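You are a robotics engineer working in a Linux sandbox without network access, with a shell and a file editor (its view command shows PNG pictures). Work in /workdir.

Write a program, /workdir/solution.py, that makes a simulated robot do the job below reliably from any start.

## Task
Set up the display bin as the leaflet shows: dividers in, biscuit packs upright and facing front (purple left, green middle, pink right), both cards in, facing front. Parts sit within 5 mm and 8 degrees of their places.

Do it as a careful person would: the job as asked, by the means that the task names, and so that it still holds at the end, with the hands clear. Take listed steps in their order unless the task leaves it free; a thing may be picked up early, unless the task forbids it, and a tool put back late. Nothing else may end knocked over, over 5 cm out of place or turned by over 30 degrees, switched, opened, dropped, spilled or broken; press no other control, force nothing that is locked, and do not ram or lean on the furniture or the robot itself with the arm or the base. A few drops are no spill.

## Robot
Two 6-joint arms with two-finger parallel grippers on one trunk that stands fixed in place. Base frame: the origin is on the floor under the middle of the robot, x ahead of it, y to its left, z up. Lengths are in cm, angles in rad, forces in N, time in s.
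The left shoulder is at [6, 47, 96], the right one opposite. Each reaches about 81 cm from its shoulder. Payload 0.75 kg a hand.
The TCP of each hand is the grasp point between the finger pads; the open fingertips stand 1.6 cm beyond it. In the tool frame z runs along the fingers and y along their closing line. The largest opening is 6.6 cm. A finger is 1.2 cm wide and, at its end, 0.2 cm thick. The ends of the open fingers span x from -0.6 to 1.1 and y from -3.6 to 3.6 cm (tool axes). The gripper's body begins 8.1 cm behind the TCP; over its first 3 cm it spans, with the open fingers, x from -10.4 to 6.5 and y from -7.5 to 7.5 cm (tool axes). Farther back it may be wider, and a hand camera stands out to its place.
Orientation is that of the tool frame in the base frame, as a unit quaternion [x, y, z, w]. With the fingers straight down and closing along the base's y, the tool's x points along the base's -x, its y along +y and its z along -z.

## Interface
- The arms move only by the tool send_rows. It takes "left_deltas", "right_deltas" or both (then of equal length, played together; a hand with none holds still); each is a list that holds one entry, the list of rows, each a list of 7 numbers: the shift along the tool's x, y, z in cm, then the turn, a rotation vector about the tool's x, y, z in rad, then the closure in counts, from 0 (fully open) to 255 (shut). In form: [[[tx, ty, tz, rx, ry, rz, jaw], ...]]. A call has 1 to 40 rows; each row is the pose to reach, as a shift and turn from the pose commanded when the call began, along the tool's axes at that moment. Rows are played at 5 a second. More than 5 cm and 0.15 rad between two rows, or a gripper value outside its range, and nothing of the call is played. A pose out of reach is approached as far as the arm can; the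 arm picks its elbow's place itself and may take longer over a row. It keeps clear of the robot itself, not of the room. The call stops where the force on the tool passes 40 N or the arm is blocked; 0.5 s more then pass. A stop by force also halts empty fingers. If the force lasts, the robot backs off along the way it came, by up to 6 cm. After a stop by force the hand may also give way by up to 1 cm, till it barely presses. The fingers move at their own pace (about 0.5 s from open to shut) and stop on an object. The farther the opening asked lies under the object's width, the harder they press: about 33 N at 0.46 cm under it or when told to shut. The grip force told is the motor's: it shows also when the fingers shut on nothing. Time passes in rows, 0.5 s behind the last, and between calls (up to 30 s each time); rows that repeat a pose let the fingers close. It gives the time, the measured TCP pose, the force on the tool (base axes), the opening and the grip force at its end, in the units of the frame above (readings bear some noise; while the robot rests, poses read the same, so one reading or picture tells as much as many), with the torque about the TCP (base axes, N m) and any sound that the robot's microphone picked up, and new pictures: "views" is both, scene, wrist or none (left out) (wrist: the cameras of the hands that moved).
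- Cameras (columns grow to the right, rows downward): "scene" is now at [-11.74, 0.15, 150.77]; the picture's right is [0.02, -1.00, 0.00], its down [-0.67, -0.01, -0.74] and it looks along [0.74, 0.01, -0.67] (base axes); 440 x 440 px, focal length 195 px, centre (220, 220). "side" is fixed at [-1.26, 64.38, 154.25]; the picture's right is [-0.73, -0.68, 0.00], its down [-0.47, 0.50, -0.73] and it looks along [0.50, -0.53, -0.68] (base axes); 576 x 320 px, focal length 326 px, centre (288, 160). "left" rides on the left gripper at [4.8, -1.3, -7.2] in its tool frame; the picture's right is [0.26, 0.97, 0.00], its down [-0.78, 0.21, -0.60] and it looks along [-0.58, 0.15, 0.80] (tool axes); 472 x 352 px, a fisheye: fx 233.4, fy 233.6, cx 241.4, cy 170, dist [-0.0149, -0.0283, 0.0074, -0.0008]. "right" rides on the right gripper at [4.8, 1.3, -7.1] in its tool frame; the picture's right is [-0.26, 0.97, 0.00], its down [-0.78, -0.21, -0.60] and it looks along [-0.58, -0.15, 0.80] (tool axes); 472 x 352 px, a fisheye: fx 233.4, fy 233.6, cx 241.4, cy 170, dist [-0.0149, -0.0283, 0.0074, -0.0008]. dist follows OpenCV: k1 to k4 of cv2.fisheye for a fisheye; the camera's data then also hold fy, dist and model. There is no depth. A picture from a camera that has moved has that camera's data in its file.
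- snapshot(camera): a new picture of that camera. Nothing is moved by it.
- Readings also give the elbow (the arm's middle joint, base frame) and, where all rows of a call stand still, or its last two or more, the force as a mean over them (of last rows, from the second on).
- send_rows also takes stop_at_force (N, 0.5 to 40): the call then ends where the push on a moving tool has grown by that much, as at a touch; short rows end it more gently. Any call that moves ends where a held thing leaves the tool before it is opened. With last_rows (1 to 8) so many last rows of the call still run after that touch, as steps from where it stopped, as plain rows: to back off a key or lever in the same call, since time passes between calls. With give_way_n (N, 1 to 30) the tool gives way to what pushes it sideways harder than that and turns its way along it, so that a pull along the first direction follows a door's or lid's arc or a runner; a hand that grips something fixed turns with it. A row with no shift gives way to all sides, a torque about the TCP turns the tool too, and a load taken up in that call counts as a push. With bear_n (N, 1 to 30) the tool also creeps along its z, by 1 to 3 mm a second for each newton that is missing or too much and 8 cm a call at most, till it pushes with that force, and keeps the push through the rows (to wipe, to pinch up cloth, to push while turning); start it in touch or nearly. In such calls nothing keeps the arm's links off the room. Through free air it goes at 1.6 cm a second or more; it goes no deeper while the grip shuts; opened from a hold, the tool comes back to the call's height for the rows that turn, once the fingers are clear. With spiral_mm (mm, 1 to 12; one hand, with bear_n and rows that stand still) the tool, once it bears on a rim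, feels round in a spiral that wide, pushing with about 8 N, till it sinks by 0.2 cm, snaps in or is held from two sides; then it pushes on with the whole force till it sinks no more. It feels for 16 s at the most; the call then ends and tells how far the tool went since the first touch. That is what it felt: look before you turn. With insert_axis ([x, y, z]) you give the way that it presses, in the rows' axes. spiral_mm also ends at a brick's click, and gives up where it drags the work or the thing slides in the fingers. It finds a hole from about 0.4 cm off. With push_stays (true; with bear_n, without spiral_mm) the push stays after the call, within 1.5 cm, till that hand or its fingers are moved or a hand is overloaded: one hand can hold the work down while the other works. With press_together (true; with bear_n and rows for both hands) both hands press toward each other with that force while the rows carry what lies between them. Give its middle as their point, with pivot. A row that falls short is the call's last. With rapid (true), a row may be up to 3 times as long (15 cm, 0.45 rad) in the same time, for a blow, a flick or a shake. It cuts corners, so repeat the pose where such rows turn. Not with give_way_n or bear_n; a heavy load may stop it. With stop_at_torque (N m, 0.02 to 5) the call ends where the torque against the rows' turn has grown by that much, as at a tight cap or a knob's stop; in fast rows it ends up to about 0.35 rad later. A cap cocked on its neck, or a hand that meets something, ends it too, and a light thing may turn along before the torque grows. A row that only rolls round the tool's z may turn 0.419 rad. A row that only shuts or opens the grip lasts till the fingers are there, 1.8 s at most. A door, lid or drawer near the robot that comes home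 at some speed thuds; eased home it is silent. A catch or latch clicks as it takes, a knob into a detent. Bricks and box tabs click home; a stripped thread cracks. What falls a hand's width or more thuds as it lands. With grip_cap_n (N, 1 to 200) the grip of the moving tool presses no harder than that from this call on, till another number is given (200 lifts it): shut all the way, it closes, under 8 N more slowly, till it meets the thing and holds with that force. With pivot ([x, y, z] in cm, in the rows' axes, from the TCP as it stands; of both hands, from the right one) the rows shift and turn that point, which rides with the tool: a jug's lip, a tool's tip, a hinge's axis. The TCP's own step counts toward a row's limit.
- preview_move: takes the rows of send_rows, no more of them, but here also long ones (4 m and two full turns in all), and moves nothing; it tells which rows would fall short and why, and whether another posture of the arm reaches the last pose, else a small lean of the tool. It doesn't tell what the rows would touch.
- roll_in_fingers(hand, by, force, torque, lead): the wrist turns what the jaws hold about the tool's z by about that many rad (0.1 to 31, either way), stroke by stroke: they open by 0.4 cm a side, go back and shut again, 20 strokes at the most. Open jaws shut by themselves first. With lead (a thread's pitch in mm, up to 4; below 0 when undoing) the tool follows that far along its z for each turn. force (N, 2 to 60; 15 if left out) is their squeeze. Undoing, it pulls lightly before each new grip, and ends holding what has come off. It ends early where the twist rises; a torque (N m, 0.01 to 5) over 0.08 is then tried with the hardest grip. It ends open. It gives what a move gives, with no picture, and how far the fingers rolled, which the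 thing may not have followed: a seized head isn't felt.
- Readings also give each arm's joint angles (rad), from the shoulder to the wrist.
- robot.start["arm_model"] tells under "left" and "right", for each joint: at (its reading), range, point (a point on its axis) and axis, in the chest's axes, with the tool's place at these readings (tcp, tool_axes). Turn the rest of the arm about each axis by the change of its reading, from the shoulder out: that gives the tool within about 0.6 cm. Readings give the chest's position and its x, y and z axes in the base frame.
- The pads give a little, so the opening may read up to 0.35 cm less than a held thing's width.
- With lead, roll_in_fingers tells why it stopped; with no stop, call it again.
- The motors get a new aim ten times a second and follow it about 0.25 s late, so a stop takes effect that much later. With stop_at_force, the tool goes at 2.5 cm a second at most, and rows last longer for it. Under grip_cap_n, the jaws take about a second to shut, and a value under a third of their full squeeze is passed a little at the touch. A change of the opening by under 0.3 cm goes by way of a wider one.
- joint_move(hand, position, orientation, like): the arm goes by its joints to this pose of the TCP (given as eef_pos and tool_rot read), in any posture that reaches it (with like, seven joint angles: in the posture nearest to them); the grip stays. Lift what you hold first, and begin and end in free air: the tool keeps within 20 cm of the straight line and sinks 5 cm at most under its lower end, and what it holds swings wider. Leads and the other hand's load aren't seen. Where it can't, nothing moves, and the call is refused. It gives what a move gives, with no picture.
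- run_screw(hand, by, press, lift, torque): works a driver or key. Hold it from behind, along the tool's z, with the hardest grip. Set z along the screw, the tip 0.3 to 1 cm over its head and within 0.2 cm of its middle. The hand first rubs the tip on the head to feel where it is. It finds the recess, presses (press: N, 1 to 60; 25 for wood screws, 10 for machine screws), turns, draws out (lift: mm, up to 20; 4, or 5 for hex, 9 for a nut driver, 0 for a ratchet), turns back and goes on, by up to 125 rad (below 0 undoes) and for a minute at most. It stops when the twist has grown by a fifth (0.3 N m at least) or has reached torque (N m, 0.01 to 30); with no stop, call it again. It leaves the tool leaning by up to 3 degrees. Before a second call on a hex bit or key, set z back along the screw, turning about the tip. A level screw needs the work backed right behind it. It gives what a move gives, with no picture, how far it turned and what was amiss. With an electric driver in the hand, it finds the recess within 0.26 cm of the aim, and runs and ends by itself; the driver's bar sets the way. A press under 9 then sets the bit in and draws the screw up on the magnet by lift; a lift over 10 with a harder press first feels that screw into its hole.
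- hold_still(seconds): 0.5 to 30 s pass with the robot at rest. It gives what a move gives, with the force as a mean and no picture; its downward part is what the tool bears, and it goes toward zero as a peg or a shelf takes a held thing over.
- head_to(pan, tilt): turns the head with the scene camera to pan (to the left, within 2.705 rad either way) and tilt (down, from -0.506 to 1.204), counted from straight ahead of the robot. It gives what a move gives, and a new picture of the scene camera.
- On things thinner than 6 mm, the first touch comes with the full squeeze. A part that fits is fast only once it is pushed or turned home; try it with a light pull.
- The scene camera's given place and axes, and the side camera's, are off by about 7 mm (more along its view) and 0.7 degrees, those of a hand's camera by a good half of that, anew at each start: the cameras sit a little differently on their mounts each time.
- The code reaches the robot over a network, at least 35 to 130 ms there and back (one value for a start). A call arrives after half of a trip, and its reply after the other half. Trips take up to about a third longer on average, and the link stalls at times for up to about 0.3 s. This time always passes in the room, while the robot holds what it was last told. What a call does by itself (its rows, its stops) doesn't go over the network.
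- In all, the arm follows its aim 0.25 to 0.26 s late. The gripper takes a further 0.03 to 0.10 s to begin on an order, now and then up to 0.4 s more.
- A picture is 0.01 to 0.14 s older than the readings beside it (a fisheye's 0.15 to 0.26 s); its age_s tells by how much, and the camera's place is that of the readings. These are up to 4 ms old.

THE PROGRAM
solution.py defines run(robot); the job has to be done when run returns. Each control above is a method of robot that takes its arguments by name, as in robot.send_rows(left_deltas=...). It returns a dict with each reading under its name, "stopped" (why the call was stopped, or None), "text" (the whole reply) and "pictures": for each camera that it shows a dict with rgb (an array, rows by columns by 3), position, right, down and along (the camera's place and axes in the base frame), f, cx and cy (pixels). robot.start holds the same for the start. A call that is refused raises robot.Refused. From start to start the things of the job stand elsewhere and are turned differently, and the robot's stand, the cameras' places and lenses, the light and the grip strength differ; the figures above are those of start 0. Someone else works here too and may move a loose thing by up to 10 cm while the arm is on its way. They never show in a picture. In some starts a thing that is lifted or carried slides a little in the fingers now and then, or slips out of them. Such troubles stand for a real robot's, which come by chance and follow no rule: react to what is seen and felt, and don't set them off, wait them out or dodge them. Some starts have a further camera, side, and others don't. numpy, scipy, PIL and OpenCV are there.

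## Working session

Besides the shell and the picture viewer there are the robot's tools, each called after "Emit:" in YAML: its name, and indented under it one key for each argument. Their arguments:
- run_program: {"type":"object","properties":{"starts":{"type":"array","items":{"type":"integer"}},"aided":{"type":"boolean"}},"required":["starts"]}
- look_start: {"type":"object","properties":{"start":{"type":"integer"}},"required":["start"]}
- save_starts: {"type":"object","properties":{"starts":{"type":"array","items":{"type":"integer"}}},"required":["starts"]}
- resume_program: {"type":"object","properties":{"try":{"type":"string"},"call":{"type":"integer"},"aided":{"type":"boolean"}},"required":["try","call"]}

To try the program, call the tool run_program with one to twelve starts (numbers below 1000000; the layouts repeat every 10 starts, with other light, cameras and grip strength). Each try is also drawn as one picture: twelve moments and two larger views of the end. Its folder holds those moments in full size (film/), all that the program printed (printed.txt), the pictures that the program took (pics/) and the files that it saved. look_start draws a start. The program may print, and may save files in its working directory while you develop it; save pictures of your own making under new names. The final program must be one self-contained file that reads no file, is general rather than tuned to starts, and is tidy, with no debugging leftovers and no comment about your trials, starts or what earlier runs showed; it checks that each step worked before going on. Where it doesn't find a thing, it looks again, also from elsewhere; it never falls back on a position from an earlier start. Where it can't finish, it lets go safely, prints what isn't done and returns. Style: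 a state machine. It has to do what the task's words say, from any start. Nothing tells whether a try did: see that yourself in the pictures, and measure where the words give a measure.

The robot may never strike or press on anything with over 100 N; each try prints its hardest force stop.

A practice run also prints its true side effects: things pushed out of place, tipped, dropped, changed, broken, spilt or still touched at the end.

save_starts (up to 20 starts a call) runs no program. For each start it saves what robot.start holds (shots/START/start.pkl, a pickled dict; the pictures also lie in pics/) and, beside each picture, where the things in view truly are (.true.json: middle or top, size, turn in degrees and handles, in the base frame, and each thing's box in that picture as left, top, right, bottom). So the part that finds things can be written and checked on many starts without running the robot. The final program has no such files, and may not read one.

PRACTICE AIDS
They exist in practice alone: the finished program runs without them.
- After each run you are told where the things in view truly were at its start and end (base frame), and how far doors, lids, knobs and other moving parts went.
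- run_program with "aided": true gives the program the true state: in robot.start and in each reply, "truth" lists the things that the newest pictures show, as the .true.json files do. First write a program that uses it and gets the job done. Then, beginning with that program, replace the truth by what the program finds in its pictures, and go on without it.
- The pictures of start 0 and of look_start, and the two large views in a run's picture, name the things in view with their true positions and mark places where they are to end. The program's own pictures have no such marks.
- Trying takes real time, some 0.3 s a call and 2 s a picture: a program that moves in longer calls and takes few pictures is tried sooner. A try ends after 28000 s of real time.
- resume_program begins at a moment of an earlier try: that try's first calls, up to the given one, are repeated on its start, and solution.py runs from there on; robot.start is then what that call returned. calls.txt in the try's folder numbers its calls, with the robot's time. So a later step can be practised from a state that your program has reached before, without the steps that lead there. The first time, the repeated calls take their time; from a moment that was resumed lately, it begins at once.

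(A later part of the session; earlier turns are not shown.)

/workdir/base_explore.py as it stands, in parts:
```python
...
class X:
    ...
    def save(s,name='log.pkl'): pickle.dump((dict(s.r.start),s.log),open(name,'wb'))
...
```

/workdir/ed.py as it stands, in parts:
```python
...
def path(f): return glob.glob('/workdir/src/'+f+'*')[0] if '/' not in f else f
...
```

```bash
cd /workdir; cat > t98.py <<'EOF'
import glob, os, sys
from PIL import Image, ImageDraw
s,a,b=sys.argv[1],int(sys.argv[2]),int(sys.argv[3])
fs=glob.glob(f'runs/086_start{s}/pics/*.png')
n=lambda f:int(os.path.basename(f).split('_')[0])
fs=sorted([f for f in fs if a<=n(f)<=b],key=n)[:30]
W,H=314,234
sheet=Image.new('RGB',(W*6,H*((len(fs)+5)//6)))
for i,f in enumerate(fs):
    im=Image.open(f).convert('RGB').resize((W,H))
    ImageDraw.Draw(im).text((4,4),f'{s} {os.path.basename(f)}',fill=(255,255,0))
    sheet.paste(im,(i%6*W,i//6*H))
sheet.save(f'v/seq_{s}.png')
EOF
python t98.py 2011 400 560; grep -n "def take_pack" -A48 solution.py
```

```text
2720:    def take_pack(self):
2721-        """Picks the handiest pack of the next flavour, or has it moved to where it can be picked."""
2722-        room, options = self.room, []
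2723-        pickers = [arm.partner for arm in room.arms if self.choices(arm, self.place)]
2724-        for pack in room.packs:
2725-            if pack.kind == self.place.kind:
2726-                picker = max(pickers, key=lambda arm: arm is room.nearer(pack.pose))
2727-                spare, grip = handiest(picker, pack.lying, passing_grips(picker), room.clutter([pack]) + room.top)
2728-                across = spare < 0 and picker is not room.nearer(pack.pose)
2729-                options.append(((pack.setbacks // 2 + across, -spare), pack, picker, spare, grip))
2730-        if not options:
2731-            return "search_again"
2732-        _, self.part, self.picker, spare, grip = min(options, key=lambda option: option[0])
2733-        if spare < 0 or room.cover(self.part):
2734-            return "shift_pack"
2735-        self.work.pick_pack(self.picker, self.part, grip)
2736-        self.failed_passes = 0
2737-        return "choose"
2738-
2739-    def shift_pack(self):
2740-        """Picks a pack, or the one that lies on it, in any way, to lay it down elsewhere."""
2741-        room = self.room
2742-        pack = self.part = room.cover(self.part) or self.part
2743-        arm = room.nearer(pack.pose)
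2744-        grips = SHIFTING_GRIPS + FAR_GRIPS * (pack.setbacks > 2)
2745-        spare, grip = handiest(arm, pack.lying, grips, room.clutter([pack]) + room.top)
2746-        if spare < -min(0.1 + 0.2 * pack.setbacks, 0.55):
2747-            return "push_part"
2748-        self.work.pick_pack(arm, pack, grip)
2749-        return "put_down"
2750-
2751-    def put_down(self):
2752-        arm = self.room.holder
2753-        spot = self.work.free_spot(arm, self.picker, Solids()) if self.picker is arm.partner else None
2754-        for keep_clear in (self.lanes(), lane(self.bin_goal, [-10.7, -13.3], [30, 13.3], 2.0)):
2755-            spot = self.work.free_spot(arm, arm, keep_clear + self.way) if spot is None else spot
2756-        if spot is None:
2757-            raise Trouble("there is no free spot on the table")
2758-        self.work.put_down(arm, spot)
2759-        return "choose"
2760-
2761-    def push_part(self):
2762-        """Pushes a part that no grip fits into a better pose, or clears a pack next to it away."""
2763-        room, part = self.room, self.part
2764-        arm, thought = room.nearer(part.pose), part.pose
2765-        if part.kind in FLAVOURS and part.pose[0, 3] < 24:
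2766-            # The platform may have hidden much of it so far.
2767-            room.look_down_at(arm, part)
2768-            if part not in room.packs or apart(thought, part.pose)[0] > 0.7:
```

View /workdir/v/seq_2011.png

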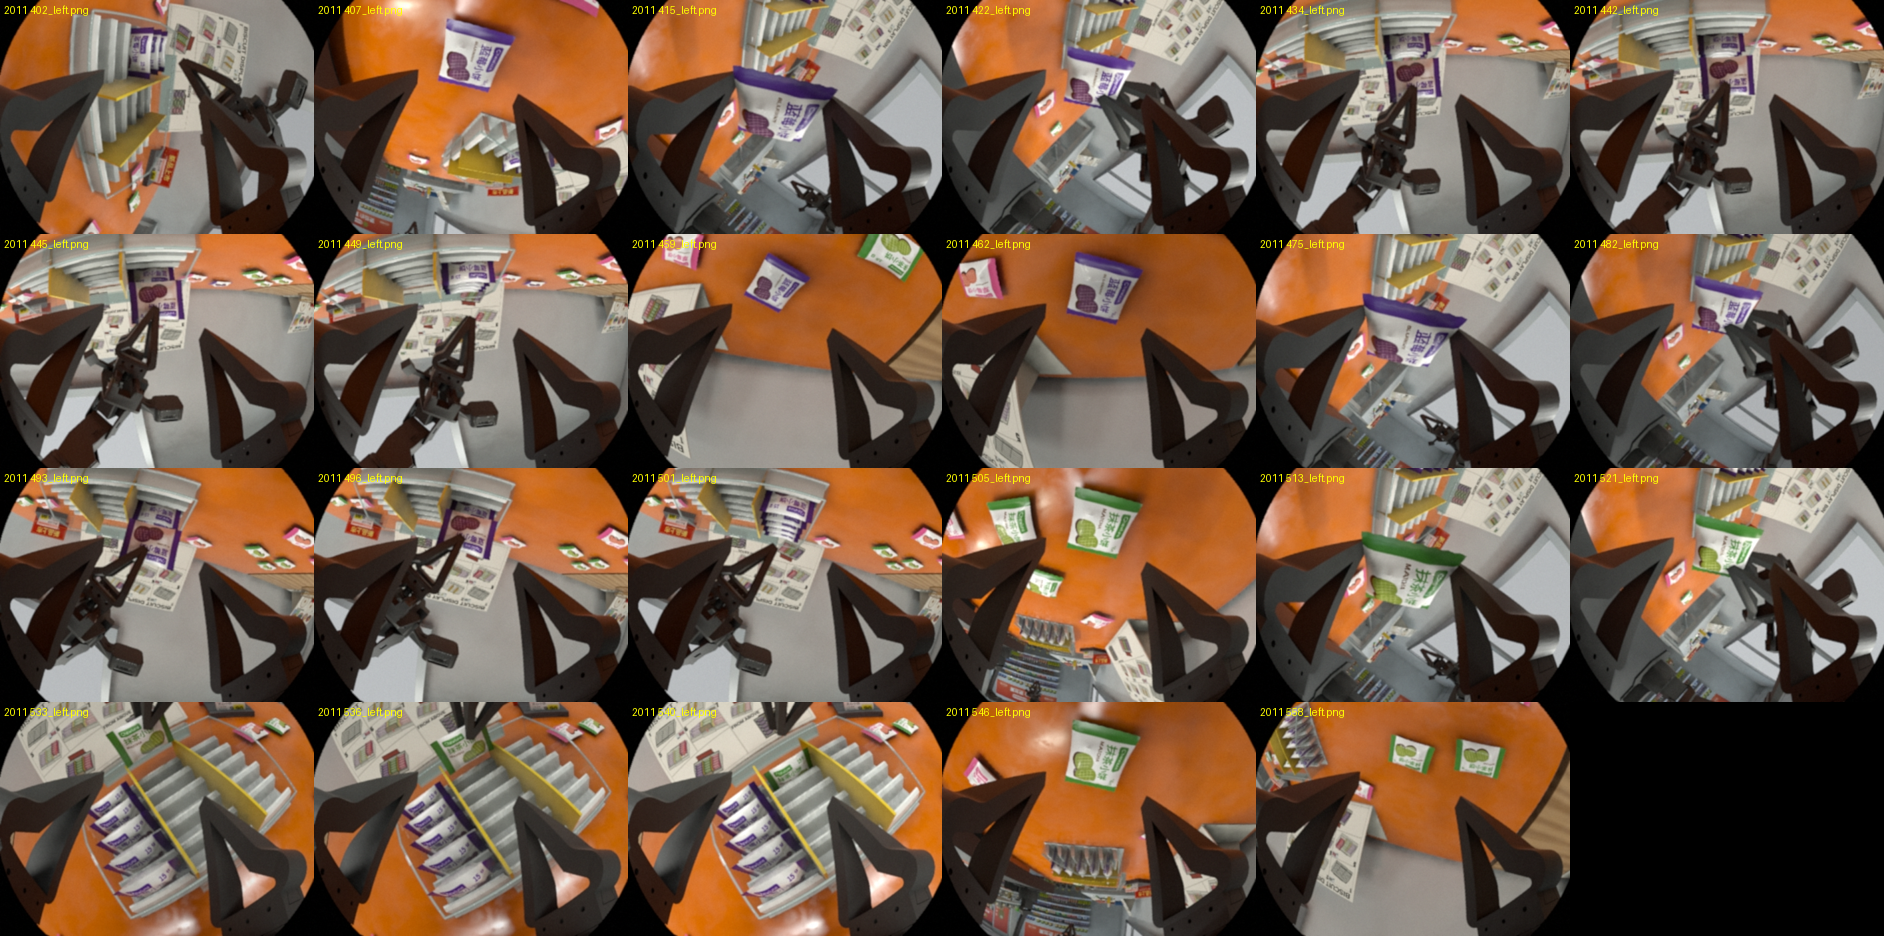

